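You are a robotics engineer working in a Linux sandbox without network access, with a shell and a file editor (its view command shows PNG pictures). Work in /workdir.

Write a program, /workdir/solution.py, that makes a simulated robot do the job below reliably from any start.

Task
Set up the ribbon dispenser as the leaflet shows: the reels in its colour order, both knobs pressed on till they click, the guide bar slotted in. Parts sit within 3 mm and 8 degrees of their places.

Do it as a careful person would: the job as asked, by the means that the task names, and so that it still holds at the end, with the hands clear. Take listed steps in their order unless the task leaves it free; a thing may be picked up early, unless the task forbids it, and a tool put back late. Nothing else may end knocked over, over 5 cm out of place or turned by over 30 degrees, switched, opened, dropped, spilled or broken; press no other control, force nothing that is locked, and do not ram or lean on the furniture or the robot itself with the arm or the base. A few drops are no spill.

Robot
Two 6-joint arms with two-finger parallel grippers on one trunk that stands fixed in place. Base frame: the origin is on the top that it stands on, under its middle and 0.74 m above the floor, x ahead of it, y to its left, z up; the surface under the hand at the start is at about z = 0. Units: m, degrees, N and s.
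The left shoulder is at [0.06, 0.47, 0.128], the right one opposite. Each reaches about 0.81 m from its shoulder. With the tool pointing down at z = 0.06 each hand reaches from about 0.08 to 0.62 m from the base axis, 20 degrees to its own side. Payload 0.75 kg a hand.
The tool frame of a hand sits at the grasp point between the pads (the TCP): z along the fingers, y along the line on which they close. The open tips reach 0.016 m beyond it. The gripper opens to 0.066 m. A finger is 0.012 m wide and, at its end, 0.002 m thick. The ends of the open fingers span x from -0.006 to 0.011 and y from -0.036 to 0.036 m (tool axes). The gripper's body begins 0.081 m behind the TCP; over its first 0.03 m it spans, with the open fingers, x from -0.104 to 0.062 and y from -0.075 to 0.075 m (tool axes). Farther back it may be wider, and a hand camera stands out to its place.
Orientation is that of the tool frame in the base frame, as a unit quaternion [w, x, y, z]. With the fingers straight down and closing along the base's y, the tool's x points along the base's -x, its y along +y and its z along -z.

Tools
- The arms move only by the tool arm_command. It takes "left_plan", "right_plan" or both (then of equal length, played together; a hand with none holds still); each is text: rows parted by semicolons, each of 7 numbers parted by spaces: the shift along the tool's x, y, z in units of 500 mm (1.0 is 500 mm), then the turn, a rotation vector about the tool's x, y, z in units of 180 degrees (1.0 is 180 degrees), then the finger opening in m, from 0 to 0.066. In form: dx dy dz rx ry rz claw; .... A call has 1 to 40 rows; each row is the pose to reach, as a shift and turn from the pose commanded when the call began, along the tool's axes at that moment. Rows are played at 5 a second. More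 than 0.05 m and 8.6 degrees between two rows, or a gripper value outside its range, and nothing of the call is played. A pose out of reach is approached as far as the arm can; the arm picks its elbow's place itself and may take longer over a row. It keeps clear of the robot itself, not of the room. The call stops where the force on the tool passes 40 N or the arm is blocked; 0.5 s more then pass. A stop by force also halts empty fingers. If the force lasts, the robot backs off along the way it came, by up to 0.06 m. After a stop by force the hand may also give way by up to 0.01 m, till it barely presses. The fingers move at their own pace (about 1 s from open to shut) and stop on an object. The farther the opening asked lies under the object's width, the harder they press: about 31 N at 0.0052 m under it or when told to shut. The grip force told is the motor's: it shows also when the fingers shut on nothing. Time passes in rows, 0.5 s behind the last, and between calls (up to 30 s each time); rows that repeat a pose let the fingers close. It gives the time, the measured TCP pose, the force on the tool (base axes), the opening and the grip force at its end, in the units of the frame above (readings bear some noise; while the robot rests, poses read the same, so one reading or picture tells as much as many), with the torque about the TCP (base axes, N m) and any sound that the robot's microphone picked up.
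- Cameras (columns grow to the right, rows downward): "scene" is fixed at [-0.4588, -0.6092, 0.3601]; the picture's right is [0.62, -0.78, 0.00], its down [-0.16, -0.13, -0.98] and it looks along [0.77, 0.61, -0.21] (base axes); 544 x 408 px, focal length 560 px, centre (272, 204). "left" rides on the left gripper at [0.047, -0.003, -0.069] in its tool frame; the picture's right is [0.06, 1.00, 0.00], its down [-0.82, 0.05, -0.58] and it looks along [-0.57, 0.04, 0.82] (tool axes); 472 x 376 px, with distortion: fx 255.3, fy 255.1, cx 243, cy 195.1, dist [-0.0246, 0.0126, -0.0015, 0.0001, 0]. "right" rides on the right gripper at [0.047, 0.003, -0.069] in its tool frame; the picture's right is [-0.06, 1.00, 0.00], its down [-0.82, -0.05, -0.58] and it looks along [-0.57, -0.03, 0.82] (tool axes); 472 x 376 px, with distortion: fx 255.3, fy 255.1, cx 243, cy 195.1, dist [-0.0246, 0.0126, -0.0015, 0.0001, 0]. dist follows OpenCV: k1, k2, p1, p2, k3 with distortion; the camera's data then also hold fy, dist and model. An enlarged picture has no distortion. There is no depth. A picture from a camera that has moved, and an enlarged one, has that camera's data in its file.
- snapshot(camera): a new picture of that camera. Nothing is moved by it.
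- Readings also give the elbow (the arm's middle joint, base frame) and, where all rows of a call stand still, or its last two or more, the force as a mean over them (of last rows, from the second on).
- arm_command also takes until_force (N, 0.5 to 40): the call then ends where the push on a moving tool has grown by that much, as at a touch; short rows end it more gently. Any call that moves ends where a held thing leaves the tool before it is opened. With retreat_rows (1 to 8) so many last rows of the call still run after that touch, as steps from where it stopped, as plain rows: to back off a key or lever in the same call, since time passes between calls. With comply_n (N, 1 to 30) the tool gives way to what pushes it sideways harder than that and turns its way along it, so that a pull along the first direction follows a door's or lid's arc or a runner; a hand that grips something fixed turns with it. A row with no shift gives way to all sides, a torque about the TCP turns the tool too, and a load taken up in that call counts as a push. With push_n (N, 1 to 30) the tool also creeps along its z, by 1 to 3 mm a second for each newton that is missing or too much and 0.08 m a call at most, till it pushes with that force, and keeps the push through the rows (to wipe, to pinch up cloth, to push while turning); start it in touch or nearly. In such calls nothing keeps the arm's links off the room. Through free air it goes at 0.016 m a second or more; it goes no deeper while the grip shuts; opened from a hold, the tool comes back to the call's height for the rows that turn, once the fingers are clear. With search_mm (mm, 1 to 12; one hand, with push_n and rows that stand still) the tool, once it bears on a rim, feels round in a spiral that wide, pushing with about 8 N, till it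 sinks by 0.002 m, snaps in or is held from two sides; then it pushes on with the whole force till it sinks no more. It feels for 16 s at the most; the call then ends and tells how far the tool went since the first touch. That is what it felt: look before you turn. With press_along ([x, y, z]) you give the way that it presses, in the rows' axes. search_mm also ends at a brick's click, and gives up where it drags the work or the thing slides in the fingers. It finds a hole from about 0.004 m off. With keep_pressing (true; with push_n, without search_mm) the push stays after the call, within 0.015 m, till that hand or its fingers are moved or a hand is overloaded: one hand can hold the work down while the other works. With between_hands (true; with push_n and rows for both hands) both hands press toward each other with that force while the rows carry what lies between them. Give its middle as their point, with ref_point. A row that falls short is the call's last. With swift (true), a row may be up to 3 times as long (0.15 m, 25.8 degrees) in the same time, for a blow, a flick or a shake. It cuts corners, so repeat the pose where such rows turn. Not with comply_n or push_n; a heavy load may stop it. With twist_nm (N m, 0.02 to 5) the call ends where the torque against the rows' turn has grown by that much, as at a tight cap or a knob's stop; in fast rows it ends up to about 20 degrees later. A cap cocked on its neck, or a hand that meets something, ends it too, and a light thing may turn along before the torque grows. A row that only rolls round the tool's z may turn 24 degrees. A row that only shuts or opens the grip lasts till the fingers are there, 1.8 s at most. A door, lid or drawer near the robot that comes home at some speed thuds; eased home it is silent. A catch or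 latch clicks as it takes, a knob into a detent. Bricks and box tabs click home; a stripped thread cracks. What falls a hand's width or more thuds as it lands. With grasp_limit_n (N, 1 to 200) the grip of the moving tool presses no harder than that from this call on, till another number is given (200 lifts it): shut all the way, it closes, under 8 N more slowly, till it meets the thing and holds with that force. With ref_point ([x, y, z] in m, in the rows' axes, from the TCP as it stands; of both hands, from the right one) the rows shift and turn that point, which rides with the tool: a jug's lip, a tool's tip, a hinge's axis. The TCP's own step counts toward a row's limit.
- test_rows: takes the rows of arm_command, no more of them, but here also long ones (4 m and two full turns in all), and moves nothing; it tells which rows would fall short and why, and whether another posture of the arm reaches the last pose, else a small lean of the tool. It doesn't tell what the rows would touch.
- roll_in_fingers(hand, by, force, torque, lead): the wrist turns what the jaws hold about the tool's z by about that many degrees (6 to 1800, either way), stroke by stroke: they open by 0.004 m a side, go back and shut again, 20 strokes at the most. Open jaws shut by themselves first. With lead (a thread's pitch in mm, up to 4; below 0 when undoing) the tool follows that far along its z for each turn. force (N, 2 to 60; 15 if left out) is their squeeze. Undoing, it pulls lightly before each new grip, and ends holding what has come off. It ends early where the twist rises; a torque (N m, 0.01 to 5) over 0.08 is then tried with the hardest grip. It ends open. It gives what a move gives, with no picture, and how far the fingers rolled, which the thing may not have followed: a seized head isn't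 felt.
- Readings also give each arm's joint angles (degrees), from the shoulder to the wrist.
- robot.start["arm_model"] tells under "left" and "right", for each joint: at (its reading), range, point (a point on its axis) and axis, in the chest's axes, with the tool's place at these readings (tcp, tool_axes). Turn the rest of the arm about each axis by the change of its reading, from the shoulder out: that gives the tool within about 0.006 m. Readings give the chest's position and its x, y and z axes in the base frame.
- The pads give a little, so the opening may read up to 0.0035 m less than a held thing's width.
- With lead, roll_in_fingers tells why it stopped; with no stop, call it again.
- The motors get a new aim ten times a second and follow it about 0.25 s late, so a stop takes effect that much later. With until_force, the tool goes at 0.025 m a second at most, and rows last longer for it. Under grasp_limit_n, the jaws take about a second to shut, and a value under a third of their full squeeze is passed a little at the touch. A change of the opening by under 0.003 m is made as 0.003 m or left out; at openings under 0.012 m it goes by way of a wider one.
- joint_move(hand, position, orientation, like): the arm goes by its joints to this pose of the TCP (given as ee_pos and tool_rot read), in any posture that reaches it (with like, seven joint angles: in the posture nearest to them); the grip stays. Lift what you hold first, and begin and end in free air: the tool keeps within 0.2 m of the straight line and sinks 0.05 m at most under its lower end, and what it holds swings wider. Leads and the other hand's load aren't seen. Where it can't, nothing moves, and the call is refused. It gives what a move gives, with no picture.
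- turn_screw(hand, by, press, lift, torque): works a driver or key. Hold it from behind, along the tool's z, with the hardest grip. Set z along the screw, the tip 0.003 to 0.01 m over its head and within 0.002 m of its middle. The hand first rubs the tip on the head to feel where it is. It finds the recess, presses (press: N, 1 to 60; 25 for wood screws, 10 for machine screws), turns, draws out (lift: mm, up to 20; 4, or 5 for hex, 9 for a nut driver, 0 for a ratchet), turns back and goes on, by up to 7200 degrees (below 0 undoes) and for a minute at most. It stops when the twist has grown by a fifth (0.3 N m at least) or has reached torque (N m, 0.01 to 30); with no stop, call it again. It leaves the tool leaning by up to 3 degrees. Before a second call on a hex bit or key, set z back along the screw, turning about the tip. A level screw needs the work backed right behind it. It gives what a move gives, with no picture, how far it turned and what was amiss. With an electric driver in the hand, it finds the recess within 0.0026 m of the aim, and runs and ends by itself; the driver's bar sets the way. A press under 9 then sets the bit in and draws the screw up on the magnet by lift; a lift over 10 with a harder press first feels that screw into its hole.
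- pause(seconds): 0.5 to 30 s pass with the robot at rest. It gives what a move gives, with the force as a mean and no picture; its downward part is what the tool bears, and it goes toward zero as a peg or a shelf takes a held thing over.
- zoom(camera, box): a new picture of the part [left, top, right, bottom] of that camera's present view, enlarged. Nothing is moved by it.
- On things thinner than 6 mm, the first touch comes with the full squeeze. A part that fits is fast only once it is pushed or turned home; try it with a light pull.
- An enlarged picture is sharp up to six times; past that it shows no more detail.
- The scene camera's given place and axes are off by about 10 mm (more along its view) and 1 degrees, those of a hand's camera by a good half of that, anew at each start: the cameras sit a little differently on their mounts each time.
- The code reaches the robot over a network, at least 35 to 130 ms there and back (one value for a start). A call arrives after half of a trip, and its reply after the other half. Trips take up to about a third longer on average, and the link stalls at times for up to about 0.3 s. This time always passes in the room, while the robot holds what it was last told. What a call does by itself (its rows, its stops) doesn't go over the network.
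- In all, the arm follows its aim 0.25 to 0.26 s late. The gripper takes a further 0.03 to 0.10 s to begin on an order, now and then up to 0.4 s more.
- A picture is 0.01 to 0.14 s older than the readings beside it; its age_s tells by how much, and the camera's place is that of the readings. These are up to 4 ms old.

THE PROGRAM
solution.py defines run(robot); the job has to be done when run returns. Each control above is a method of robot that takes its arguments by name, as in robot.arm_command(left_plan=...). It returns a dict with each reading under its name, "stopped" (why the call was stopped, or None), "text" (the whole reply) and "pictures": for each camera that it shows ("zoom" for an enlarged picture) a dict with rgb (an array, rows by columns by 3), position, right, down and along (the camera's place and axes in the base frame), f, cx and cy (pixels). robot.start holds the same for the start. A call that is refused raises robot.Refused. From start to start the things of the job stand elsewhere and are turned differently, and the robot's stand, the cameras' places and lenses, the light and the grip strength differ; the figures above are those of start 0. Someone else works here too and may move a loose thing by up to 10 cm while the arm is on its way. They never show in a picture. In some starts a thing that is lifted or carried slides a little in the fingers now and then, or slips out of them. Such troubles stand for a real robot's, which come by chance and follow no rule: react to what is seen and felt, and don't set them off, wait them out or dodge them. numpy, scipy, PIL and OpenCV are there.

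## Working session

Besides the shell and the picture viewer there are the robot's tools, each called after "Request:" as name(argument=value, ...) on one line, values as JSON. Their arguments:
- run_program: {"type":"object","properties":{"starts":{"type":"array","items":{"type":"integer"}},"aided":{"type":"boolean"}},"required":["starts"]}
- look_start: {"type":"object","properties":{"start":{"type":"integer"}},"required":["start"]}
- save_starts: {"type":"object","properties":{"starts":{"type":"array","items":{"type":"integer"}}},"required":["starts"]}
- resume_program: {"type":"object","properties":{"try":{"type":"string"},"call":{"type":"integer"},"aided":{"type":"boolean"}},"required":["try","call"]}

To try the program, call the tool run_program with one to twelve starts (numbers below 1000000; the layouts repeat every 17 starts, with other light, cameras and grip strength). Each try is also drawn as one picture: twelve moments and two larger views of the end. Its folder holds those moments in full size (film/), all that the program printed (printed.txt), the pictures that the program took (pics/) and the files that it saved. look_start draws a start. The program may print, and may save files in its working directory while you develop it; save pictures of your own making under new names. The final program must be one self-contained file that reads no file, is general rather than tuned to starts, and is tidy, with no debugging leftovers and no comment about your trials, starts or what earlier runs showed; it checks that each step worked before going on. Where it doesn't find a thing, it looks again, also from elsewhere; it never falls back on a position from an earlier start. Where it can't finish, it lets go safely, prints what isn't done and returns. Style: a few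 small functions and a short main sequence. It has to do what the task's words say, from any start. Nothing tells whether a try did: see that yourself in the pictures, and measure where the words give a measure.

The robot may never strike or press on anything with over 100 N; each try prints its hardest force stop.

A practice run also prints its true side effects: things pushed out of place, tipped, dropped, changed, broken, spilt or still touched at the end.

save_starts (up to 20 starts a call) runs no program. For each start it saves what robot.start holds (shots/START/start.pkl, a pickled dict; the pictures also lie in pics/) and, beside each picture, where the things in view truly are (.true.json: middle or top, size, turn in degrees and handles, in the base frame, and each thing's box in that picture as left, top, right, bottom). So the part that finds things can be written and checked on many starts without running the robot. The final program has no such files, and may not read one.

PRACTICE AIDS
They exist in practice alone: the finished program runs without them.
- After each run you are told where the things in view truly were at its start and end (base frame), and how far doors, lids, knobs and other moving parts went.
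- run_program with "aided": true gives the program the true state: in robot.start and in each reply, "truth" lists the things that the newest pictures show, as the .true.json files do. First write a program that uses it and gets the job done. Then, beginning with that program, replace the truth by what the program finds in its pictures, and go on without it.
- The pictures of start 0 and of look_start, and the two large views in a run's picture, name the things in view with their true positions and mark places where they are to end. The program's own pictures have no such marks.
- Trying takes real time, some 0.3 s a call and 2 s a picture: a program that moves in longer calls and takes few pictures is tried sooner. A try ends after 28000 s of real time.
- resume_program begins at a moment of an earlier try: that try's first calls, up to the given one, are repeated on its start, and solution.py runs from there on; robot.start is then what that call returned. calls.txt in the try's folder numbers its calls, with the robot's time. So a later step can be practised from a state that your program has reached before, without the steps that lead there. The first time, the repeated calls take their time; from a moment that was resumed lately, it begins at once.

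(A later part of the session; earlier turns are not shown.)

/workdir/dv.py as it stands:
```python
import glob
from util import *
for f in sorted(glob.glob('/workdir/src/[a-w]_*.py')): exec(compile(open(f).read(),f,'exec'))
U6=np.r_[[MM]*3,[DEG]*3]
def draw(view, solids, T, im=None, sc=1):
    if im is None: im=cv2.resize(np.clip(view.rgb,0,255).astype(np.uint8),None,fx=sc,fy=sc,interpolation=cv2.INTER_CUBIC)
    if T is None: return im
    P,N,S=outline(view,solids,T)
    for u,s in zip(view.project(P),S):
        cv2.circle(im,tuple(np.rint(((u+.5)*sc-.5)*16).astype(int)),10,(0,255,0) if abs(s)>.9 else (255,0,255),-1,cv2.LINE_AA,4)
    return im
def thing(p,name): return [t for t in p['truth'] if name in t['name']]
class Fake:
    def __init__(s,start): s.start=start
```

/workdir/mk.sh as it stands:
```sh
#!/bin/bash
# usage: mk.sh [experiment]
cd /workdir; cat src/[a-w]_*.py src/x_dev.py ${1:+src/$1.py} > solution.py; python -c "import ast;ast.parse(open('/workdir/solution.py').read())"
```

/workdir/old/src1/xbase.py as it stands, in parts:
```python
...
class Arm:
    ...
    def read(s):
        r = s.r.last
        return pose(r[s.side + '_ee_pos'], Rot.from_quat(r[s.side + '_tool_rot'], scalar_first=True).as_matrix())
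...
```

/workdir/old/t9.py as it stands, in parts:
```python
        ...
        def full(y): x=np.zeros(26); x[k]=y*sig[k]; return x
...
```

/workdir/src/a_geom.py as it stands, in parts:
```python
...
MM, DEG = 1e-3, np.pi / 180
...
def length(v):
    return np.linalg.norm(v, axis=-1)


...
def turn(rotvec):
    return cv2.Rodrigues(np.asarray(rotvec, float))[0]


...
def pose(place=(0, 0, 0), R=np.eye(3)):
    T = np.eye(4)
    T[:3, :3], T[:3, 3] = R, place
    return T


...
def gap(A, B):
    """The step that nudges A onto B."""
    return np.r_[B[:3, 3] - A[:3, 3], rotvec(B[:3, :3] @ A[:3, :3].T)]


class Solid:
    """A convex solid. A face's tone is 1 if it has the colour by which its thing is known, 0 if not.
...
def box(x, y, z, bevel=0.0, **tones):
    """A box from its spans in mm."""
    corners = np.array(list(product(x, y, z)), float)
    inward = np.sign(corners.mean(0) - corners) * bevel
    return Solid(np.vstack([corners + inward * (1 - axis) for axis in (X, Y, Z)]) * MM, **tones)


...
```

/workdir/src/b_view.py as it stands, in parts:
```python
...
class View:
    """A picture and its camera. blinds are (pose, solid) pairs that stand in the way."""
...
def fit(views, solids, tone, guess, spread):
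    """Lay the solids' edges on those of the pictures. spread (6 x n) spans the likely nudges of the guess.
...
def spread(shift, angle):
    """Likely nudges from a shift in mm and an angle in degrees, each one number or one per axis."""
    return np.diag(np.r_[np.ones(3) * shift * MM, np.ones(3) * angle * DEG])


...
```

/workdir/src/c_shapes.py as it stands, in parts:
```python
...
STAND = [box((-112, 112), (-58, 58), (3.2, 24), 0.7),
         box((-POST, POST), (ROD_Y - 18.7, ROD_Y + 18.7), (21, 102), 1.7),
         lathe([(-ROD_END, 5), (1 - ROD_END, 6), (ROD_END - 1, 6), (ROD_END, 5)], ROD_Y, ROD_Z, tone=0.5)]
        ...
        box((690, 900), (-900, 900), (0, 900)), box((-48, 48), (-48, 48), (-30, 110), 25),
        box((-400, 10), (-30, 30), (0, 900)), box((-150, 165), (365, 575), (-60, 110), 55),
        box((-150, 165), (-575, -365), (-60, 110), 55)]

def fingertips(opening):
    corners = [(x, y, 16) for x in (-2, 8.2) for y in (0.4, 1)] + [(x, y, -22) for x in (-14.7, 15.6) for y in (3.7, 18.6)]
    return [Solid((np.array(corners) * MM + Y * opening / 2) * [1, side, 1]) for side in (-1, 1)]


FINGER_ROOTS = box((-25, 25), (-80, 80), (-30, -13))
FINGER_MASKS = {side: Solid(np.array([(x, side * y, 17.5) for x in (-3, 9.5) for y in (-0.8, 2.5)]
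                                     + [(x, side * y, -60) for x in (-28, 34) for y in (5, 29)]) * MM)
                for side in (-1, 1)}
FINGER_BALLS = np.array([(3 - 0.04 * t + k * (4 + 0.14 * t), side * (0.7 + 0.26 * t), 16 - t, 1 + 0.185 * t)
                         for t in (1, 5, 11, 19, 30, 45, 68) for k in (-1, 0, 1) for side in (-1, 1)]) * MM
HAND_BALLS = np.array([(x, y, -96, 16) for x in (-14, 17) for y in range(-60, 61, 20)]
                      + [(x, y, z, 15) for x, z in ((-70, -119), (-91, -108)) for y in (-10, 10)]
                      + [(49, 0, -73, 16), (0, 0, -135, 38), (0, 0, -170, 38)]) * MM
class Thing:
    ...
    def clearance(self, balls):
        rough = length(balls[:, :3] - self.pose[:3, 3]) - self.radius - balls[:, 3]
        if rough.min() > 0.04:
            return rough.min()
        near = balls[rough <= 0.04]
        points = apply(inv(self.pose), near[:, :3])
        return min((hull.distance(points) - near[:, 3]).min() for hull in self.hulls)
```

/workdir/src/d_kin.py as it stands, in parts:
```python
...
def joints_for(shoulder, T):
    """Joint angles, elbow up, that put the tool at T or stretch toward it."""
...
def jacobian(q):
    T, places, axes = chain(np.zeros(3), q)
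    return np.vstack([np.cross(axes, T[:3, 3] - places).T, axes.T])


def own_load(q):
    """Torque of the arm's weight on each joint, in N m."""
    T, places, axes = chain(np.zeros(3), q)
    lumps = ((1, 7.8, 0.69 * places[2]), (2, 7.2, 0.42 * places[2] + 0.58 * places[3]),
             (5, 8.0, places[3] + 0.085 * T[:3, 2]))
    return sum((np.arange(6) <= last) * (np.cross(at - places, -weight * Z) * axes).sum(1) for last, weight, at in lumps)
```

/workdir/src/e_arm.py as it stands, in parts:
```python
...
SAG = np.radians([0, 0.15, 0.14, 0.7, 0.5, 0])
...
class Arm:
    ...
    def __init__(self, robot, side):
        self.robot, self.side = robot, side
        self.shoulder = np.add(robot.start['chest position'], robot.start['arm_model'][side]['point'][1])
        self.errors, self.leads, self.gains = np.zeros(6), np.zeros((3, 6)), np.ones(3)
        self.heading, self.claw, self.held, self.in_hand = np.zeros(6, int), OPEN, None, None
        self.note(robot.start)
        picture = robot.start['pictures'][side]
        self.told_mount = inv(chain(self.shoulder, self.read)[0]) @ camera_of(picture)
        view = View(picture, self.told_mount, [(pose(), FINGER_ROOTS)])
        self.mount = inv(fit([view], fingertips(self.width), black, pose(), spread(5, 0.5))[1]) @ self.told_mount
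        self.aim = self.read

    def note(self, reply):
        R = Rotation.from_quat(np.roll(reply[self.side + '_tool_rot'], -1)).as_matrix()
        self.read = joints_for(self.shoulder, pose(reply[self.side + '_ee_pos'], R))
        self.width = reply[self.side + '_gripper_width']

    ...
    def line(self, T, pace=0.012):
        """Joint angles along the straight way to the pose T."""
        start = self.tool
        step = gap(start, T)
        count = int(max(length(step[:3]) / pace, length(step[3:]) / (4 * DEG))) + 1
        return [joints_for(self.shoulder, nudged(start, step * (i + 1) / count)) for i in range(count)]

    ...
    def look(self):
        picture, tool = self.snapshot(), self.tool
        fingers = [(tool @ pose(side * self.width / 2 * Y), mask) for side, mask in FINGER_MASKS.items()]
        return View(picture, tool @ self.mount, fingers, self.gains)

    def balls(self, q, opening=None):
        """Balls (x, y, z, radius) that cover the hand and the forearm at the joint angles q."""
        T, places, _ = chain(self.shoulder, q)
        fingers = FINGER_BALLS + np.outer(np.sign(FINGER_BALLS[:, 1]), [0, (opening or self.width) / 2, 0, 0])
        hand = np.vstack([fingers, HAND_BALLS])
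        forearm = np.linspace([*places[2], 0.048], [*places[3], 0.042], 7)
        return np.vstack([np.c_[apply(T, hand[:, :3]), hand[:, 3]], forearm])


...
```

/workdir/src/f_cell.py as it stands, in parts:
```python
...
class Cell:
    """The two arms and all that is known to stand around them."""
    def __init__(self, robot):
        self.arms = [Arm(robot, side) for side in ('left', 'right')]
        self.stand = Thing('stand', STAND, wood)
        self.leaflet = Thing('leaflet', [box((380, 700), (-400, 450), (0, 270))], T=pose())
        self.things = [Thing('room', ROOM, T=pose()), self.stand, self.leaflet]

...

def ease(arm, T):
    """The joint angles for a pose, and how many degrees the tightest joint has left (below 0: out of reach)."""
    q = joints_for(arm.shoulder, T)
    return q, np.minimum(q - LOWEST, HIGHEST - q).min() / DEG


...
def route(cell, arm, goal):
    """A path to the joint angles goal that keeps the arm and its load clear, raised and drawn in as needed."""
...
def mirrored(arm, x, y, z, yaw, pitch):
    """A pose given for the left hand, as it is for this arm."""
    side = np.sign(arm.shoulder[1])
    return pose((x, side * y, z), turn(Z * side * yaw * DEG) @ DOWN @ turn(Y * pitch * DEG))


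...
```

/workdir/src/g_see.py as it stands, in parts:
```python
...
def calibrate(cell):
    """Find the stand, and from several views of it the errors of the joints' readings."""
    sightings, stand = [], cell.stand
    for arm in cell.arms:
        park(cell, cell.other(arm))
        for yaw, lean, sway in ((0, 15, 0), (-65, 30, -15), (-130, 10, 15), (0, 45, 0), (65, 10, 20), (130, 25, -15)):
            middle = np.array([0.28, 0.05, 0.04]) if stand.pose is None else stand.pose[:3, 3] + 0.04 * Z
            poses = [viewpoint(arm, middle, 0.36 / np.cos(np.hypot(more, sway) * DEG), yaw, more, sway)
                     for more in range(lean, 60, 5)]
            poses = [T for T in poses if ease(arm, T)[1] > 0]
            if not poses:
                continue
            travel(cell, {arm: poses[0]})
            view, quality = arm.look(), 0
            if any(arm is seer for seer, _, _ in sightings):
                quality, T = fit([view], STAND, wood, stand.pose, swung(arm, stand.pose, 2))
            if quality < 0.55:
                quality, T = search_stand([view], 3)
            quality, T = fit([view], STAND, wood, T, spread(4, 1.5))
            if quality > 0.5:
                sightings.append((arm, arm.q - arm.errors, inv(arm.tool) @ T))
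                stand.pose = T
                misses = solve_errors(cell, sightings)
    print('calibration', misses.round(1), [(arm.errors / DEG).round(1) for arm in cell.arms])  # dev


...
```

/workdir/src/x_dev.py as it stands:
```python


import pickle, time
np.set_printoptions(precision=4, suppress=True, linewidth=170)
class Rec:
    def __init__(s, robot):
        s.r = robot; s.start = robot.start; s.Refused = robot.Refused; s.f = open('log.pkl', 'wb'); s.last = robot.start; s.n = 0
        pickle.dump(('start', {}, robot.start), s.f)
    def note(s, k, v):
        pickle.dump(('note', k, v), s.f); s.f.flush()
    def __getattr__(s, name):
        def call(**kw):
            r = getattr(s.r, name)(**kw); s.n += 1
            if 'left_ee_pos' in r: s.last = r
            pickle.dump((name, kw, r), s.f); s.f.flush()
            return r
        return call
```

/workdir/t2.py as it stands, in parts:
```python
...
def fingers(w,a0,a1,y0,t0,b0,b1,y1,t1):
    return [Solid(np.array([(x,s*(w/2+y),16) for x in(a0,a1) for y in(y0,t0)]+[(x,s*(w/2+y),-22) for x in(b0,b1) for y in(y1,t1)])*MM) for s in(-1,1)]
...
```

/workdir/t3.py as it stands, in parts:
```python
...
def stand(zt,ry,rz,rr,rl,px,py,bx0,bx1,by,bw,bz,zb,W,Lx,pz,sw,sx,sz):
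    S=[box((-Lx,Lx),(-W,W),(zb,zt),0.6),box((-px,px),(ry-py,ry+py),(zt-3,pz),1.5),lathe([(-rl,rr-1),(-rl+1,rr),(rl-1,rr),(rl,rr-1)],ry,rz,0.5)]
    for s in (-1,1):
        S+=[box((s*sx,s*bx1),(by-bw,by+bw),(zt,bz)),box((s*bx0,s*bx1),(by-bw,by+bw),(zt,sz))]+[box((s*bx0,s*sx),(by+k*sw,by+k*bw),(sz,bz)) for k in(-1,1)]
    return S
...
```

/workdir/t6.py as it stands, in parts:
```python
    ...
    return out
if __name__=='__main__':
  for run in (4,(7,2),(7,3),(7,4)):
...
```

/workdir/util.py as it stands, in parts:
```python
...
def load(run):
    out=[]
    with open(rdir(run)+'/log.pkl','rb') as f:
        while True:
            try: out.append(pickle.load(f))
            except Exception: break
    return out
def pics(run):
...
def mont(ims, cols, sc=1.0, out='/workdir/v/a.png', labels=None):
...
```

```bash
cd /workdir && cat > ed.py <<'E'
def sub(f,*pairs):
    f='/workdir/src/'+f+'.py'; s=open(f).read()
    for a,b in zip(pairs[::2],pairs[1::2]):
        assert s.count(a)==1,(f,s.count(a),a[:70]); s=s.replace(a,b)
    open(f,'w').write(s)
def cut(f,start,end,new):
    f='/workdir/src/'+f+'.py'; s=open(f).read(); assert s.count(start)==1,(f,s.count(start),start); a=s.index(start); b=s.index(end,a+1) if end else len(s)
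    open(f,'w').write(s[:a]+new+s[b:])
E
python - <<'E'
from ed import *
cut('c_shapes','def fingertips','FINGER_MASKS','''def fingers(opening, *levels, grown=0.0):
    """The two fingers between two levels, given in mm from their tips."""
    corners = [(x, y, 16 - t) for t in levels for x in (-2 - 0.334 * t - grown, 8.2 + 0.195 * t + grown)
               for y in (0.4 + 0.087 * t - grown, 1 + 0.463 * t + grown)]
    return [Solid((np.array(corners) * MM + Y * opening / 2) * [1, side, 1]) for side in (-1, 1)]


''')
sub('c_shapes',"box((-400, 10), (-30, 30), (0, 900)),","""Solid(box((-30, 30), (-30, 30), (0, 900)).points @ [X, Y, Z - 0.2 * X]),
       """)
sub('e_arm',"[(pose(), FINGER_ROOTS)]","[(pose(), root) for root in fingers(self.width, 29, 39, grown=0.2)]","fit([view], fingertips(self.width), black, pose(), spread(5, 0.5))[1]) @ self.told_mount","fit([view], fingers(self.width, 0, 38), black, pose(), spread(5, 0.5))[1]) @ self.told_mount",
"""        fingers = [(tool @ pose(side * self.width / 2 * Y), mask) for side, mask in FINGER_MASKS.items()]
        return View(picture, tool @ self.mount, fingers, self.gains)""","""        masks = [(tool @ pose(side * self.width / 2 * Y), mask) for side, mask in FINGER_MASKS.items()]
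        return View(picture, tool @ self.mount, masks, self.gains)""","""        fingers = FINGER_BALLS + np.outer(np.sign(FINGER_BALLS[:, 1]), [0, (opening or self.width) / 2, 0, 0])
        hand = np.vstack([fingers, HAND_BALLS])""","""        apart = np.outer(np.sign(FINGER_BALLS[:, 1]), [0, (opening or self.width) / 2, 0, 0])
        hand = np.vstack([FINGER_BALLS + apart, HAND_BALLS])""")
sub('g_see',"(0, 45, 0)","(0, 38, 0)","poses = [T for T in poses if ease(arm, T)[1] > 0]","poses = [T for T in poses if cell.room_at(arm, T) > 0.02]")
sub('f_cell',"""

def ease(""","""
    def room_at(self, arm, T, opening=None, but=()):
        \"\"\"How far the hand stays from everything at the pose T; -inf if the arm cannot get there.\"\"\"
        q, slack = ease(arm, T)
        return self.clearance(arm.balls(q, opening), but) if slack > 0 else -np.inf


def ease(""","box((380, 700), (-400, 450), (0, 270))","box((420, 700), (-290, 390), (0, 270))")
E
./mk.sh y5; python - <<'E'
from dv import *
import time
for s in range(17):
    d=pickle.load(open(f'shots/{s}/start.pkl','rb')); t=time.time(); c=Cell(Fake(d))
    n=[len(route(c,a,joints_for(a.shoulder,mirrored(a, 0.28, 0.36, 0.32, -45, 0)))) for a in c.arms]
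    print(s,[(gap(a.told_mount,a.mount)/U6).round(1) for a in c.arms],n,round(time.time()-t,2))
E
```

```text
0 [array([ 5.7, -1.1, -5.1,  0.1, -0. , -0.5]), array([-4.6,  1. , 10.2, -0.2, -0.2,  0.1])] [8, 8] 0.18
1 [array([ 5.4, -7.1,  0.1,  0.4, -0.1, -0.4]), array([ 1.1, -0.1, -5.9,  0.3,  0.9, -0.2])] [8, 8] 0.17
2 [array([-2.2, -2.9, -6.2, -0.1, -0.3, -0. ]), array([ 7.9,  6.7, -2. ,  0.4,  0.1, -0.3])] [8, 8] 0.16
3 [array([ 0.6,  2.5, -3.4,  0.1, -0.4, -0. ]), array([-4.5,  2.3, -3.4, -0.2, -0.4, -0.1])] [10, 8] 0.16
4 [array([-3.9, -6.2, -6. , -0. ,  0.4, -0.3]), array([-1.6,  2.5, -2.9, -0.1,  0.2,  0.2])] [9, 8] 0.16
5 [array([-11.2,   3.9,   5.1,   0. ,   0.2,  -0.1]), array([-2.4, -1.9,  1.4,  0.3, -0. , -0.2])] [8, 8] 0.17
6 [array([-4.9, -0.4, 12.7,  0.1, -0.6, -0.4]), array([  2.7,   0.6, -10.2,   0.4,  -0.4,  -0.4])] [10, 8] 0.17
7 [array([  6.3,  -2.3, -10.2,   0.1,   0.2,  -0.4]), array([-5.7,  1.8,  4.5, -0.3,  0.2, -0. ])] [10, 8] 0.17
8 [array([-4.2,  1.7,  7.6, -0.4, -0.1,  0.2]), array([-5.5, -1.1,  5.7, -0.2,  0.6, -0.2])] [9, 8] 0.17
9 [array([-0.5, -5.2, -5.4, -0.1, -0.1,  0.6]), array([-3.2, -3.1, -2.7,  0.2,  0.3, -0.2])] [9, 8] 0.16
10 [array([ 10.8,  -3.5, -10.2,   0.4,  -0.3,   0.4]), array([ 0.7,  5.1,  0.2,  0.3, -0. , -0. ])] [8, 8] 0.17
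11 [array([ 6.3, -0.5, -0.2, -0.1, -0.2,  0. ]), array([ 0.9, -2.3,  4.8,  0.2, -0.2,  0.1])] [11, 8] 0.17
12 [array([-9.4, -3.4,  8.4,  0. ,  0.5,  0.3]), array([-8.1, -3.1, -0.5, -0.6,  0.1, -0.3])] [9, 8] 0.17
13 [array([ 0.9,  4.2,  2.4, -0.5, -0.1, -0. ]), array([-2.5, -3.3, 11.4,  0.2, -0.6, -0.1])] [9, 8] 0.17
14 [array([ 3.7,  5.5, -0.6,  0.2, -0.4, -0.6]), array([  1.7,  -0.7, -10. ,   0.1,   0.1,  -0.1])] [10, 8] 0.16
15 [array([ 6.3, -1.1, -1. , -0.4,  0.2,  0.1]), array([-2.2,  0.9,  2.6,  0.3, -0.2, -0.2])] [9, 8] 0.16
16 [array([ 8. ,  4.7, -1.2, -0.2,  0. , -0.1]), array([ 2.4,  4.6, -7.9,  0.4, -0.6,  0.1])] [8, 8] 0.15
```

Request:
run_program(starts=[0,5,6,7,8,9], aided=true)

```text
start 0: the program ran to its end; ended at 153 s after 110 calls; force stops 0; side effects: none; picture: runs/008_start0/film.png
truly, at the start (base frame, m): dispenser stand middle [0.293, 0.051, 0.051], turned -88.0 degrees; ribbon reel middle [0.375, 0.477, 0.042], turned 132.0 degrees; ribbon reel middle [0.377, -0.143, 0.042], turned -49.0 degrees; ribbon reel middle [0.237, 0.474, 0.042], turned -138.0 degrees; ribbon reel middle [0.3, -0.414, 0.011], turned 129.0 degrees; ribbon reel middle [0.329, 0.387, 0.043], turned -107.0 degrees; ribbon reel middle [0.358, -0.264, 0.042], turned 176.0 degrees; guide bar middle [0.184, -0.219, 0.028], turned -95.0 degrees; end knob middle [0.257, 0.294, 0.029], turned -2.0 degrees; end knob middle [0.245, -0.154, 0.029], turned 175.0 degrees; ribbon dispenser leaflet middle [0.519, 0.061, 0.133], turned -91.0 degrees; reel and bar board middle [0.263, -0.226, 0.013], turned -95.0 degrees; reel board middle [0.284, 0.363, 0.01], turned -93.0 degrees
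truly, at the end (base frame, m): dispenser stand middle [0.293, 0.051, 0.051], turned -88.0 degrees; ribbon reel middle [0.375, 0.477, 0.042], turned 132.0 degrees; ribbon reel middle [0.377, -0.143, 0.042], turned -49.0 degrees; ribbon reel middle [0.237, 0.474, 0.042], turned -138.0 degrees; ribbon reel middle [0.329, 0.387, 0.043], turned -107.0 degrees; ribbon reel middle [0.358, -0.264, 0.042], turned 176.0 degrees; guide bar middle [0.184, -0.219, 0.028], turned -95.0 degrees; end knob middle [0.257, 0.294, 0.029], turned -2.0 degrees; end knob middle [0.245, -0.154, 0.029], turned 175.0 degrees; reel and bar board middle [0.263, -0.226, 0.013], turned -95.0 degrees; reel board middle [0.284, 0.363, 0.01], turned -93.0 degrees; ribbon dispenser leaflet middle [0.519, 0.061, 0.133], turned -91.0 degrees
calibration [1.3 1.3 1.9 2.8 1.1 2.  2.3 2.8 2.4 4.  3.9 1.5] [array([ 1. , -0. ,  0.4,  0.2,  2. ,  1.9]), array([-0.9, -0.2,  0. ,  3.9, -0.3,  0.7])]
stand [-1.   3.5  0.   0.   0.   0.6] 55.2
left [1.2 1. ] [2.6 3. ]
right [1. 1.] [2.8 2.8]

start 5: the program ran to its end; ended at 159 s after 110 calls; force stops 0; side effects: none; picture: runs/008_start5/film.png
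truly, at the start (base frame, m): dispenser stand middle [0.253, -0.005, 0.051], turned 26.0 degrees; ribbon reel middle [0.383, 0.297, 0.044], turned 27.0 degrees; ribbon reel middle [0.4, -0.285, 0.042], turned -1.0 degrees; ribbon reel middle [0.295, 0.395, 0.042], turned -124.0 degrees; ribbon reel middle [0.349, -0.401, 0.042], turned 88.0 degrees; ribbon reel middle [0.419, 0.224, 0.042], turned 159.0 degrees; ribbon reel middle [0.317, -0.314, 0.042], turned -178.0 degrees; guide bar middle [0.227, -0.288, 0.028], turned -92.0 degrees; end knob middle [0.307, 0.23, 0.029], turned -5.0 degrees; end knob middle [0.284, -0.22, 0.029], turned 178.0 degrees; reel and bar board middle [0.307, -0.291, 0.013], turned -92.0 degrees; reel board middle [0.338, 0.297, 0.01], turned -95.0 degrees
truly, at the end (base frame, m): dispenser stand middle [0.253, -0.005, 0.051], turned 26.0 degrees; ribbon reel middle [0.383, 0.297, 0.044], turned 27.0 degrees; ribbon reel middle [0.4, -0.285, 0.042], turned -1.0 degrees; ribbon reel middle [0.295, 0.395, 0.042], turned -124.0 degrees; ribbon reel middle [0.349, -0.401, 0.042], turned 88.0 degrees; ribbon reel middle [0.419, 0.224, 0.042], turned 159.0 degrees; ribbon reel middle [0.317, -0.314, 0.042], turned -178.0 degrees; guide bar middle [0.227, -0.288, 0.028], turned -92.0 degrees; end knob middle [0.307, 0.23, 0.029], turned -5.0 degrees; end knob middle [0.284, -0.22, 0.029], turned 178.0 degrees; reel board middle [0.338, 0.297, 0.01], turned -95.0 degrees; reel and bar board middle [0.307, -0.291, 0.013], turned -92.0 degrees; ribbon dispenser leaflet middle [0.58, -0.001, 0.133], turned -90.0 degrees
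calibration [ 4.1  9.9 10.5  4.8  9.   4.   1.8  3.8  1.7  3.5  3.6  1.5] [array([-0.2,  0.3,  0.4, -2. , -0. , -1.9]), array([-0.5, -0.4,  0.5,  0.9,  2.4, -2.9])]
stand [-9.  -1.3  0.   0.   0.  -0.4] 56.6
left [1.2 0.8] [2.5 1.6]
right [1.6 1. ] [3.1 4.2]

start 6: the program ran to its end; ended at 149 s after 110 calls; force stops 0; side effects: none; picture: runs/008_start6/film.png
truly, at the start (base frame, m): dispenser stand middle [0.303, 0.016, 0.051], turned 167.0 degrees; ribbon reel middle [0.325, 0.481, 0.042], turned -130.0 degrees; ribbon reel middle [0.472, -0.28, 0.042], turned -9.0 degrees; ribbon reel middle [0.332, 0.247, 0.042], turned -84.0 degrees; ribbon reel middle [0.356, -0.234, 0.042], turned 102.0 degrees; ribbon reel middle [0.427, 0.409, 0.042], turned -175.0 degrees; ribbon reel middle [0.367, -0.319, 0.042], turned 136.0 degrees; guide bar middle [0.298, -0.27, 0.028], turned -82.0 degrees; end knob middle [0.331, 0.286, 0.029], turned 4.0 degrees; end knob middle [0.344, -0.194, 0.029], turned -173.0 degrees; reel and bar board middle [0.378, -0.26, 0.013], turned -82.0 degrees; ribbon dispenser leaflet middle [0.621, 0.02, 0.133], turned -90.0 degrees; reel board middle [0.351, 0.357, 0.01], turned -87.0 degrees
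truly, at the end (base frame, m): dispenser stand middle [0.303, 0.016, 0.051], turned 167.0 degrees; ribbon reel middle [0.325, 0.481, 0.042], turned -130.0 degrees; ribbon reel middle [0.472, -0.28, 0.042], turned -9.0 degrees; ribbon reel middle [0.332, 0.247, 0.042], turned -84.0 degrees; ribbon reel middle [0.356, -0.234, 0.042], turned 102.0 degrees; ribbon reel middle [0.427, 0.409, 0.042], turned -175.0 degrees; guide bar middle [0.298, -0.27, 0.028], turned -82.0 degrees; end knob middle [0.331, 0.286, 0.029], turned 4.0 degrees; end knob middle [0.344, -0.194, 0.029], turned -173.0 degrees; reel board middle [0.351, 0.357, 0.01], turned -87.0 degrees; reel and bar board middle [0.378, -0.26, 0.013], turned -82.0 degrees; ribbon dispenser leaflet middle [0.621, 0.02, 0.133], turned -90.0 degrees
calibration [1.6 2.1 2.1 2.1 2.6 2.5 1.1 2.9 2.9 1.9 1.8 1.3] [array([ 0.5,  0.4, -0.2,  0.8,  2.2, -1.8]), array([-0.5,  0.1,  0.1,  1.4,  0.1, -1.3])]
stand [-1.6  2.9  0.   0.   0.   0.7] 53.3
left [0.9 0.8] [2.3 2.4]
right [1.2 1.2] [3.6 2.6]

start 7: the program ran to its end; ended at 153 s after 111 calls; force stops 0; side effects: none; picture: runs/008_start7/film.png
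truly, at the start (base frame, m): dispenser stand middle [0.282, 0.036, 0.051], turned 30.0 degrees; ribbon reel middle [0.44, 0.428, 0.042], turned -130.0 degrees; ribbon reel middle [0.293, -0.336, 0.042], turned 134.0 degrees; ribbon reel middle [0.39, 0.215, 0.042], turned 177.0 degrees; ribbon reel middle [0.377, -0.508, 0.027], turned -12.0 degrees; ribbon reel middle [0.407, 0.33, 0.042], turned -65.0 degrees; ribbon reel middle [0.37, -0.145, 0.042], turned -90.0 degrees; guide bar middle [0.245, -0.22, 0.028], turned -90.0 degrees; end knob middle [0.284, 0.284, 0.029], turned -9.0 degrees; end knob middle [0.3, -0.151, 0.029], turned 180.0 degrees; ribbon dispenser leaflet middle [0.57, 0.046, 0.133], turned -92.0 degrees; reel and bar board middle [0.325, -0.22, 0.013], turned -90.0 degrees; reel board middle [0.319, 0.348, 0.01], turned -99.0 degrees
truly, at the end (base frame, m): dispenser stand middle [0.282, 0.036, 0.051], turned 30.0 degrees; ribbon reel middle [0.44, 0.428, 0.042], turned -130.0 degrees; ribbon reel middle [0.39, 0.215, 0.042], turned 177.0 degrees; ribbon reel middle [0.377, -0.508, 0.027], turned -12.0 degrees; ribbon reel middle [0.407, 0.33, 0.042], turned -65.0 degrees; ribbon reel middle [0.37, -0.145, 0.042], turned -90.0 degrees; guide bar middle [0.245, -0.22, 0.028], turned -90.0 degrees; end knob middle [0.284, 0.284, 0.029], turned -9.0 degrees; end knob middle [0.3, -0.151, 0.029], turned 180.0 degrees; reel and bar board middle [0.325, -0.22, 0.013], turned -90.0 degrees; reel board middle [0.319, 0.348, 0.01], turned -99.0 degrees; ribbon dispenser leaflet middle [0.57, 0.046, 0.133], turned -92.0 degrees
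calibration [1.3 1.4 1.  1.3 1.3 1.2 1.2 1.4 1.6 2.8 1.2 2.9] [array([-0.7,  0.1,  0.3,  2.2, -1.5, -4.7]), array([-0.1,  0.3, -0.2, -0.1, -0.6,  1.1])]
stand [ 4.6  0.1  0.   0.   0.  -0.2] 54.9
left [1.5 1.2] [4.2 2.1]
right [1.7 1.2] [3.5 2.8]

start 8: the program ran to its end; ended at 149 s after 110 calls; force stops 0; side effects: none; picture: runs/008_start8/film.png
truly, at the start (base frame, m): dispenser stand middle [0.28, 0.051, 0.051], turned -95.0 degrees; ribbon reel middle [0.344, 0.483, 0.042], turned 132.0 degrees; ribbon reel middle [0.259, -0.223, 0.042], turned 66.0 degrees; ribbon reel middle [0.383, 0.395, 0.042], turned 168.0 degrees; ribbon reel middle [0.432, -0.305, 0.011], turned 2.0 degrees; ribbon reel middle [0.262, 0.478, 0.042], turned -56.0 degrees; ribbon reel middle [0.541, -0.255, 0.027], turned 95.0 degrees; guide bar middle [0.2, -0.229, 0.028], turned -94.0 degrees; end knob middle [0.24, 0.295, 0.029], turned -9.0 degrees; end knob middle [0.26, -0.163, 0.029], turned 176.0 degrees; ribbon dispenser leaflet middle [0.525, 0.065, 0.133], turned -90.0 degrees; reel and bar board middle [0.28, -0.234, 0.013], turned -94.0 degrees; reel board middle [0.276, 0.359, 0.01], turned -100.0 degrees
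truly, at the end (base frame, m): dispenser stand middle [0.28, 0.051, 0.051], turned -95.0 degrees; ribbon reel middle [0.344, 0.483, 0.042], turned 132.0 degrees; ribbon reel middle [0.259, -0.223, 0.042], turned 66.0 degrees; ribbon reel middle [0.383, 0.395, 0.042], turned 168.0 degrees; ribbon reel middle [0.432, -0.305, 0.011], turned 2.0 degrees; ribbon reel middle [0.262, 0.478, 0.042], turned -56.0 degrees; ribbon reel middle [0.541, -0.255, 0.027], turned 95.0 degrees; guide bar middle [0.2, -0.229, 0.028], turned -94.0 degrees; end knob middle [0.24, 0.295, 0.029], turned -9.0 degrees; end knob middle [0.26, -0.163, 0.029], turned 176.0 degrees; reel and bar board middle [0.28, -0.234, 0.013], turned -94.0 degrees; reel board middle [0.276, 0.359, 0.01], turned -100.0 degrees; ribbon dispenser leaflet middle [0.525, 0.065, 0.133], turned -90.0 degrees
calibration [1.  1.  1.  2.2 1.  1.4 0.5 2.8 3.3 3.1 2.3 2.3] [array([ 0.1,  0.4,  0. ,  0.8, -0.5,  0.5]), array([ 0.2,  0.6, -0.8, -1.5,  0.5, -0.6])]
stand [2.7 0.7 0.  0.  0.  0.2] 53.1
left [1.6 1.3] [2.6 3.3]
right [2. 1.] [4.3 3.4]

start 9: the program ran to its end; ended at 153 s after 112 calls; force stops 0; side effects: none; picture: runs/008_start9/film.png
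truly, at the start (base frame, m): dispenser stand middle [0.333, 0.063, 0.051], turned -52.0 degrees; ribbon reel middle [0.423, 0.491, 0.042], turned 111.0 degrees; ribbon reel middle [0.444, -0.314, 0.042], turned -18.0 degrees; ribbon reel middle [0.478, 0.282, 0.042], turned 3.0 degrees; ribbon reel middle [0.336, -0.342, 0.042], turned 177.0 degrees; ribbon reel middle [0.46, 0.361, 0.042], turned -164.0 degrees; ribbon reel middle [0.455, -0.144, 0.042], turned 126.0 degrees; guide bar middle [0.269, -0.234, 0.028], turned -99.0 degrees; end knob middle [0.338, 0.305, 0.029], turned 11.0 degrees; end knob middle [0.335, -0.174, 0.029], turned 171.0 degrees; reel and bar board middle [0.348, -0.246, 0.013], turned -99.0 degrees; ribbon dispenser leaflet middle [0.622, 0.066, 0.133], turned -90.0 degrees; reel board middle [0.349, 0.378, 0.01], turned -79.0 degrees
truly, at the end (base frame, m): dispenser stand middle [0.333, 0.063, 0.051], turned -52.0 degrees; ribbon reel middle [0.423, 0.491, 0.042], turned 111.0 degrees; ribbon reel middle [0.478, 0.282, 0.042], turned 3.0 degrees; ribbon reel middle [0.336, -0.342, 0.042], turned 177.0 degrees; ribbon reel middle [0.46, 0.361, 0.042], turned -164.0 degrees; ribbon reel middle [0.455, -0.144, 0.042], turned 126.0 degrees; guide bar middle [0.269, -0.234, 0.028], turned -99.0 degrees; end knob middle [0.338, 0.305, 0.029], turned 11.0 degrees; end knob middle [0.335, -0.174, 0.029], turned 171.0 degrees; reel board middle [0.349, 0.378, 0.01], turned -79.0 degrees; reel and bar board middle [0.348, -0.246, 0.013], turned -99.0 degrees; ribbon dispenser leaflet middle [0.622, 0.066, 0.133], turned -90.0 degrees
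calibration [2.3 1.2 2.2 0.9 1.6 3.5 1.8 1.4 3.4 1.3 1.6 2.3] [array([-0.4,  0.1,  0. ,  0.7, -0.4,  3.2]), array([-2.2,  0.7, -0.7,  3.1,  3.8, -1.3])]
stand [ 0.5 -0.1  0.   0.   0.  -0.2] 55.5
left [1.4 0.8] [3.2 1.9]
right [1.4 1.2] [2.6 1.8]
```

```bash
cd /workdir && cat plot.py; cat > t11.py <<'E'
from dv import *
ims=[]
D=[]
for s in (0,5,6,7,8,9):
    N=[r for n,k,r in load((8,s)) if n=='note' and k=='servo']
    for side in('left','right'):
        m=[x for x in N if x['side']==side]; D.append(m)
def scatter(xs,ys,cs,xl,yl,title):
    im=np.full((420,420,3),255,np.uint8)
    for g in np.arange(-3,3.1,0.25):
        cv2.line(im,(int(210+g/xl*210),0),(int(210+g/xl*210),420),(230,230,230) if g else (0,0,0)); cv2.line(im,(0,int(210+g/yl*210)),(420,int(210+g/yl*210)),(230,230,230) if g else (0,0,0))
    for x,y,c in zip(xs,ys,cs): cv2.circle(im,(int(210+np.clip(x/xl,-.99,.99)*210),int(210-y/yl*210)),2,c,-1)
    cv2.putText(im,title,(5,15),0,.5,(0,0,0)); return im
rng=np.random.default_rng(0); cols=[tuple(int(v) for v in rng.integers(0,220,3)) for _ in D]
for j in range(6):
    xs=[];ys=[];cs=[]
    for m,c in zip(D,cols):
        for x in m:
            g=own_load(x['q']); xs.append((x['q']-x['q0'])[j]/DEG); ys.append((x['aim']-x['q']+SAG*g)[j]/DEG); cs.append(c)
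    ims.append(scatter(xs,ys,cs,2,1.5,'j%d lead vs move'%j))
mont(ims,3)
E
python t11.py
```

```text
import numpy as np, cv2
COL=[(255,0,0),(0,150,0),(0,0,255),(200,120,0),(160,0,160),(0,160,160),(0,0,0)]
def plot(series,W=1500,H=240,title='',x=None,dots=False):
    S=np.array(series,float); im=np.full((H,W,3),255,np.uint8)
    lo,hi=np.nanmin(S),np.nanmax(S); lo-=0.05*(hi-lo)+1e-9; hi+=0.05*(hi-lo)
    x=np.arange(S.shape[1]) if x is None else np.array(x,float)
    X=(45+(x-x.min())/(np.ptp(x)+1e-12)*(W-55)).astype(int)
    st=10**np.floor(np.log10((hi-lo)/2)); st*=2 if (hi-lo)/st>10 else 1
    for g in np.arange(np.ceil(lo/st)*st,hi,st):
        y=int(H-(g-lo)/(hi-lo)*H); cv2.line(im,(40,y),(W,y),(215,215,215)); cv2.putText(im,'%.4g'%round(g,6),(0,y+4),0,0.38,(0,0,0))
    for k,s in enumerate(S):
        ok=np.isfinite(s); P=np.c_[X[ok],(H-(s[ok]-lo)/(hi-lo)*H).astype(int)].astype(np.int32)
        if not dots: cv2.polylines(im,[P],False,COL[k%7],1,cv2.LINE_AA)
        for p in P: cv2.circle(im,tuple(map(int,p)),2,COL[k%7],-1)
    cv2.putText(im,title,(50,14),0,0.5,(0,0,0)); cv2.line(im,(0,H-1),(W,H-1),(0,0,0)); return im
```

View /workdir/v/a.png

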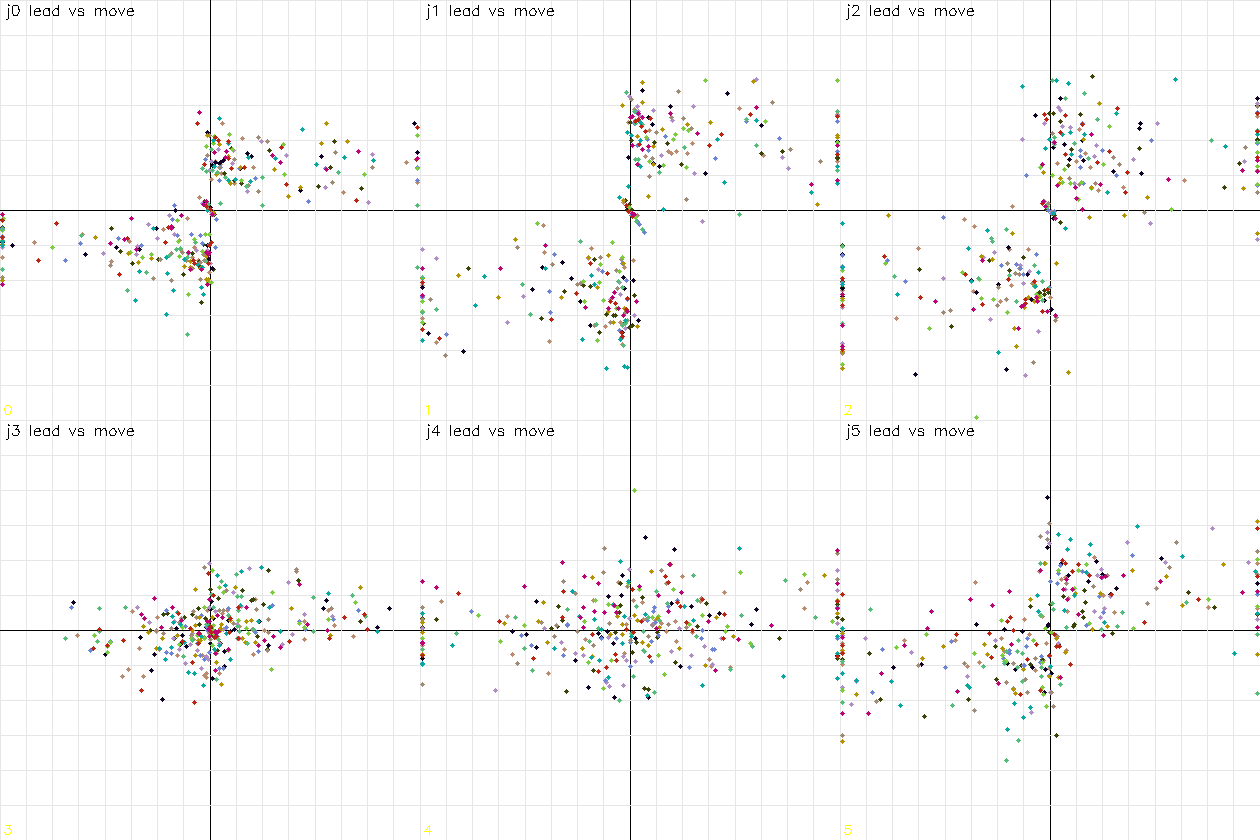

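```bash
cd /workdir && cat >> t11.py <<'E'
R=[];S=[];Rq=[];Sq=[];full=[];prev=[]
for m in D:
    e=np.array([x['aim']-x['q']+SAG*own_load(x['q']) for x in m]); mv=np.array([x['q']-x['q0'] for x in m]); h=np.array([x['heading'] for x in m]); aim=np.array([x['aim'] for x in m])
    ok=(mv*h>0.06*DEG); res=np.zeros_like(e); C=[]
    for j in range(6):
        hh=h[:,j] if j not in(3,4) else np.sign(mv[:,j]); k=ok[:,j] if j not in (3,4) else np.abs(mv[:,j])>0.06*DEG
        A=np.c_[np.ones(len(m)),hh]; c=np.linalg.lstsq(A[k],e[k,j],rcond=None)[0]; res[:,j]=e[:,j]-A@c; C.append(c/DEG)
    print(np.array(C).T.round(2).ravel(), np.mean([own_load(x['q']) for x in m],0)[1:3].round(1))
    for i,x in enumerate(m):
        if i and x['k']+x['i']>0:
            J=jacobian(x['q']); R.append(J@res[i]/U6); S.append(J@(aim[i]-aim[i-1])/U6); Rq.append(res[i]/DEG); Sq.append((aim[i]-aim[i-1])/DEG); full.append(ok[i,:3].all()); prev.append(J@res[i-1]/U6)
R,S,Rq,Sq,full,prev=map(np.array,(R,S,Rq,Sq,full,prev))
print(full.sum(),R[full].std(0),Rq[full].std(0)); print(np.corrcoef(R[full].T).round(2)); print(np.corrcoef(Rq[full].T).round(2))
print([np.corrcoef(R[full,i],S[full,i])[0,1].round(2) for i in range(6)]); print([np.corrcoef(R[full,i],prev[full,i])[0,1].round(2) for i in range(6)])
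E
python t11.py
```

```text
[ 0.03 -0.1  -0.01 -0.06  0.03  0.09  0.28  0.57  0.38  0.07  0.03  0.19] [5.1 3.6]
[-0.01 -0.12  0.    0.1  -0.02 -0.06  0.3   0.53  0.49  0.03 -0.04  0.22] [5.1 3.6]
[ 0.08 -0.03 -0.05 -0.06  0.02  0.12  0.28  0.6   0.57  0.07  0.06  0.3 ] [5.1 3.6]
[ 0.04  0.01 -0.11  0.01 -0.07  0.01  0.27  0.52  0.53  0.09  0.08  0.33] [5.2 3.6]
[ 0.03 -0.07  0.01 -0.03 -0.05  0.06  0.21  0.57  0.39  0.02  0.05  0.24] [5.1 3.6]
[-0.03 -0.03 -0.2   0.06  0.15  0.02  0.35  0.53  0.48  0.05  0.06  0.37] [5.1 3.6]
[ 0.06  0.   -0.23 -0.    0.03  0.05  0.32  0.55  0.47  0.07  0.05  0.24] [5.1 3.6]
[-0.01  0.01 -0.2  -0.    0.04 -0.01  0.35  0.52  0.41  0.01  0.02  0.27] [5.1 3.6]
[-0.13 -0.11  0.05  0.04 -0.03 -0.17  0.23  0.53  0.51  0.05  0.07  0.15] [5.1 3.6]
[-0.03 -0.19  0.06  0.02 -0.05 -0.02  0.41  0.53  0.52  0.13 -0.03  0.41] [5.1 3.6]
[ 0.06 -0.06 -0.07 -0.06  0.03  0.14  0.3   0.63  0.54  0.07  0.09  0.25] [5.1 3.6]
[ 0.07 -0.04 -0.23  0.05  0.18  0.06  0.3   0.53  0.46 -0.04 -0.01  0.2 ] [5.1 3.6]
168 [0.7296 0.6841 1.1941 0.1834 0.1555 0.1365] [0.1237 0.1983 0.2054 0.1519 0.2102 0.1921]
[[ 1.    0.02 -0.09  0.05 -0.16  0.18]
 [ 0.02  1.    0.08  0.24 -0.03  0.19]
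 [-0.09  0.08  1.    0.14 -0.29 -0.08]
 [ 0.05  0.24  0.14  1.    0.03 -0.01]
 [-0.16 -0.03 -0.29  0.03  1.   -0.02]
 [ 0.18  0.19 -0.08 -0.01 -0.02  1.  ]]
[[ 1.    0.06  0.04 -0.49 -0.06  0.66]
 [ 0.06  1.   -0.48 -0.01  0.16 -0.03]
 [ 0.04 -0.48  1.   -0.02 -0.7   0.05]
 [-0.49 -0.01 -0.02  1.   -0.06 -0.54]
 [-0.06  0.16 -0.7  -0.06  1.   -0.05]
 [ 0.66 -0.03  0.05 -0.54 -0.05  1.  ]]
[np.float64(-0.08), np.float64(-0.15), np.float64(0.04), np.float64(0.3), np.float64(-0.14), np.float64(0.17)]
[np.float64(0.43), np.float64(0.38), np.float64(0.26), np.float64(0.13), np.float64(0.07), np.float64(-0.12)]
```

```bash
cd /workdir && cat >> t11.py <<'E'
M=[x for m in D for x in m if x['k']+x['i']>0]
e=np.array([x['aim']-x['q'] for x in M])/DEG; g=np.array([own_load(x['q']) for x in M]); mv=np.array([x['q']-x['q0'] for x in M])/DEG; h=np.array([x['heading'] for x in M]); want=np.array([x['want']-x['q0'] for x in M])/DEG
print('pooled')
for j in range(6):
    k=np.abs(want[:,j])>0.2; A=np.c_[g[:,j],h[:,j],h[:,j]*np.abs(g[:,j])*(j in(1,2)),np.ones(len(g))*(j in (1,2))][k]; c=np.linalg.lstsq(A,e[k,j],rcond=1e-6)[0]; print(j,k.sum(),c.round(3),(e[k,j]-A@c).std().round(3),g[:,j].std().round(2))
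E
python t11.py | tail -7
cat > t12.py <<'E'
from dv import *
import sys
class Replay:
    def __init__(s,run): s.L=load(run); s.start=s.L[0][2]
    def snapshot(s,camera): return dict(pictures={camera:s.p})
def cell_of(run,cal=True):
    r=Replay(run); c=Cell(r); c.rep=r
    if cal:
        for n,k,v in r.L:
            if n=='note' and k=='cal':
                for a in c.arms:
                    for key in v[a.side]: setattr(a,key,v[a.side][key])
            if n=='note' and k=='stand': c.stand.pose=v
    return c
def view_of(c,p):
    a=c.arms[p['cam']=='right']; a.note(p['read']); c.rep.p=p; v=a.look(); v.arm=a; return v
def truth_of(run):
    out={}
    for p in pics(run):
        for t in p['truth'] or []: out.setdefault((t['name'],round(t['centre'][0],2),round(t['centre'][1],2)),t)
    L=[]
    for t in out.values():
        if not any(u['name']==t['name'] and length(np.subtract(u['centre'],t['centre']))<0.01 for u in L): L.append(t)
    return L
if __name__=='__main__':
    run=(8,5); c=cell_of(run); ims=[]
    st=thing(pics(run)[0],'stand')[0]; T0=pose([*st['centre'][:2],0],turn(Z*st['yaw']*DEG))
    for p in pics(run):
        if p['tag']=='cal' and p['cam']=='left':
            v=view_of(c,p); q,T=fit([v],STAND,wood,c.stand.pose,spread(4,1.5)); print(round(q,2),(gap(c.stand.pose,T)/U6).round(1)); im=draw(v,STAND,T,sc=1.3); v.blinds=[]; ims.append(draw(v,fingers(0.066,0,38),v.arm.tool,im,1.3))
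    mont(ims,3)
E
python t12.py
```

```text
pooled
0 168 [0.    0.322 0.    0.   ] 0.156 0.0
1 160 [-0.148  0.214  0.071 -0.085] 0.165 1.71
2 190 [-0.291  0.242  0.074  0.472] 0.24 0.19
3 145 [1.892 0.119 0.    0.   ] 0.159 0.02
4 213 [-0.337  0.098  0.     0.   ] 0.203 0.09
5 201 [0.    0.299 0.    0.   ] 0.222 0.0
0.68 [-1.7 -0.1  1.   0.7  1.   0.2]
0.66 [ 1.5  5.8 -3.1  1.3  0.6  0. ]
0.68 [ 5.6 -1.5  5.7  0.  -0.7  0.5]
0.69 [-1.7  1.2 -1.4  0.8  1.1 -0.1]
0.65 [-1.3 -5.8  1.9 -0.5  0.7  0.1]
0.66 [ 1.1 -2.2 -0.   0.1  0.6 -0.2]
```

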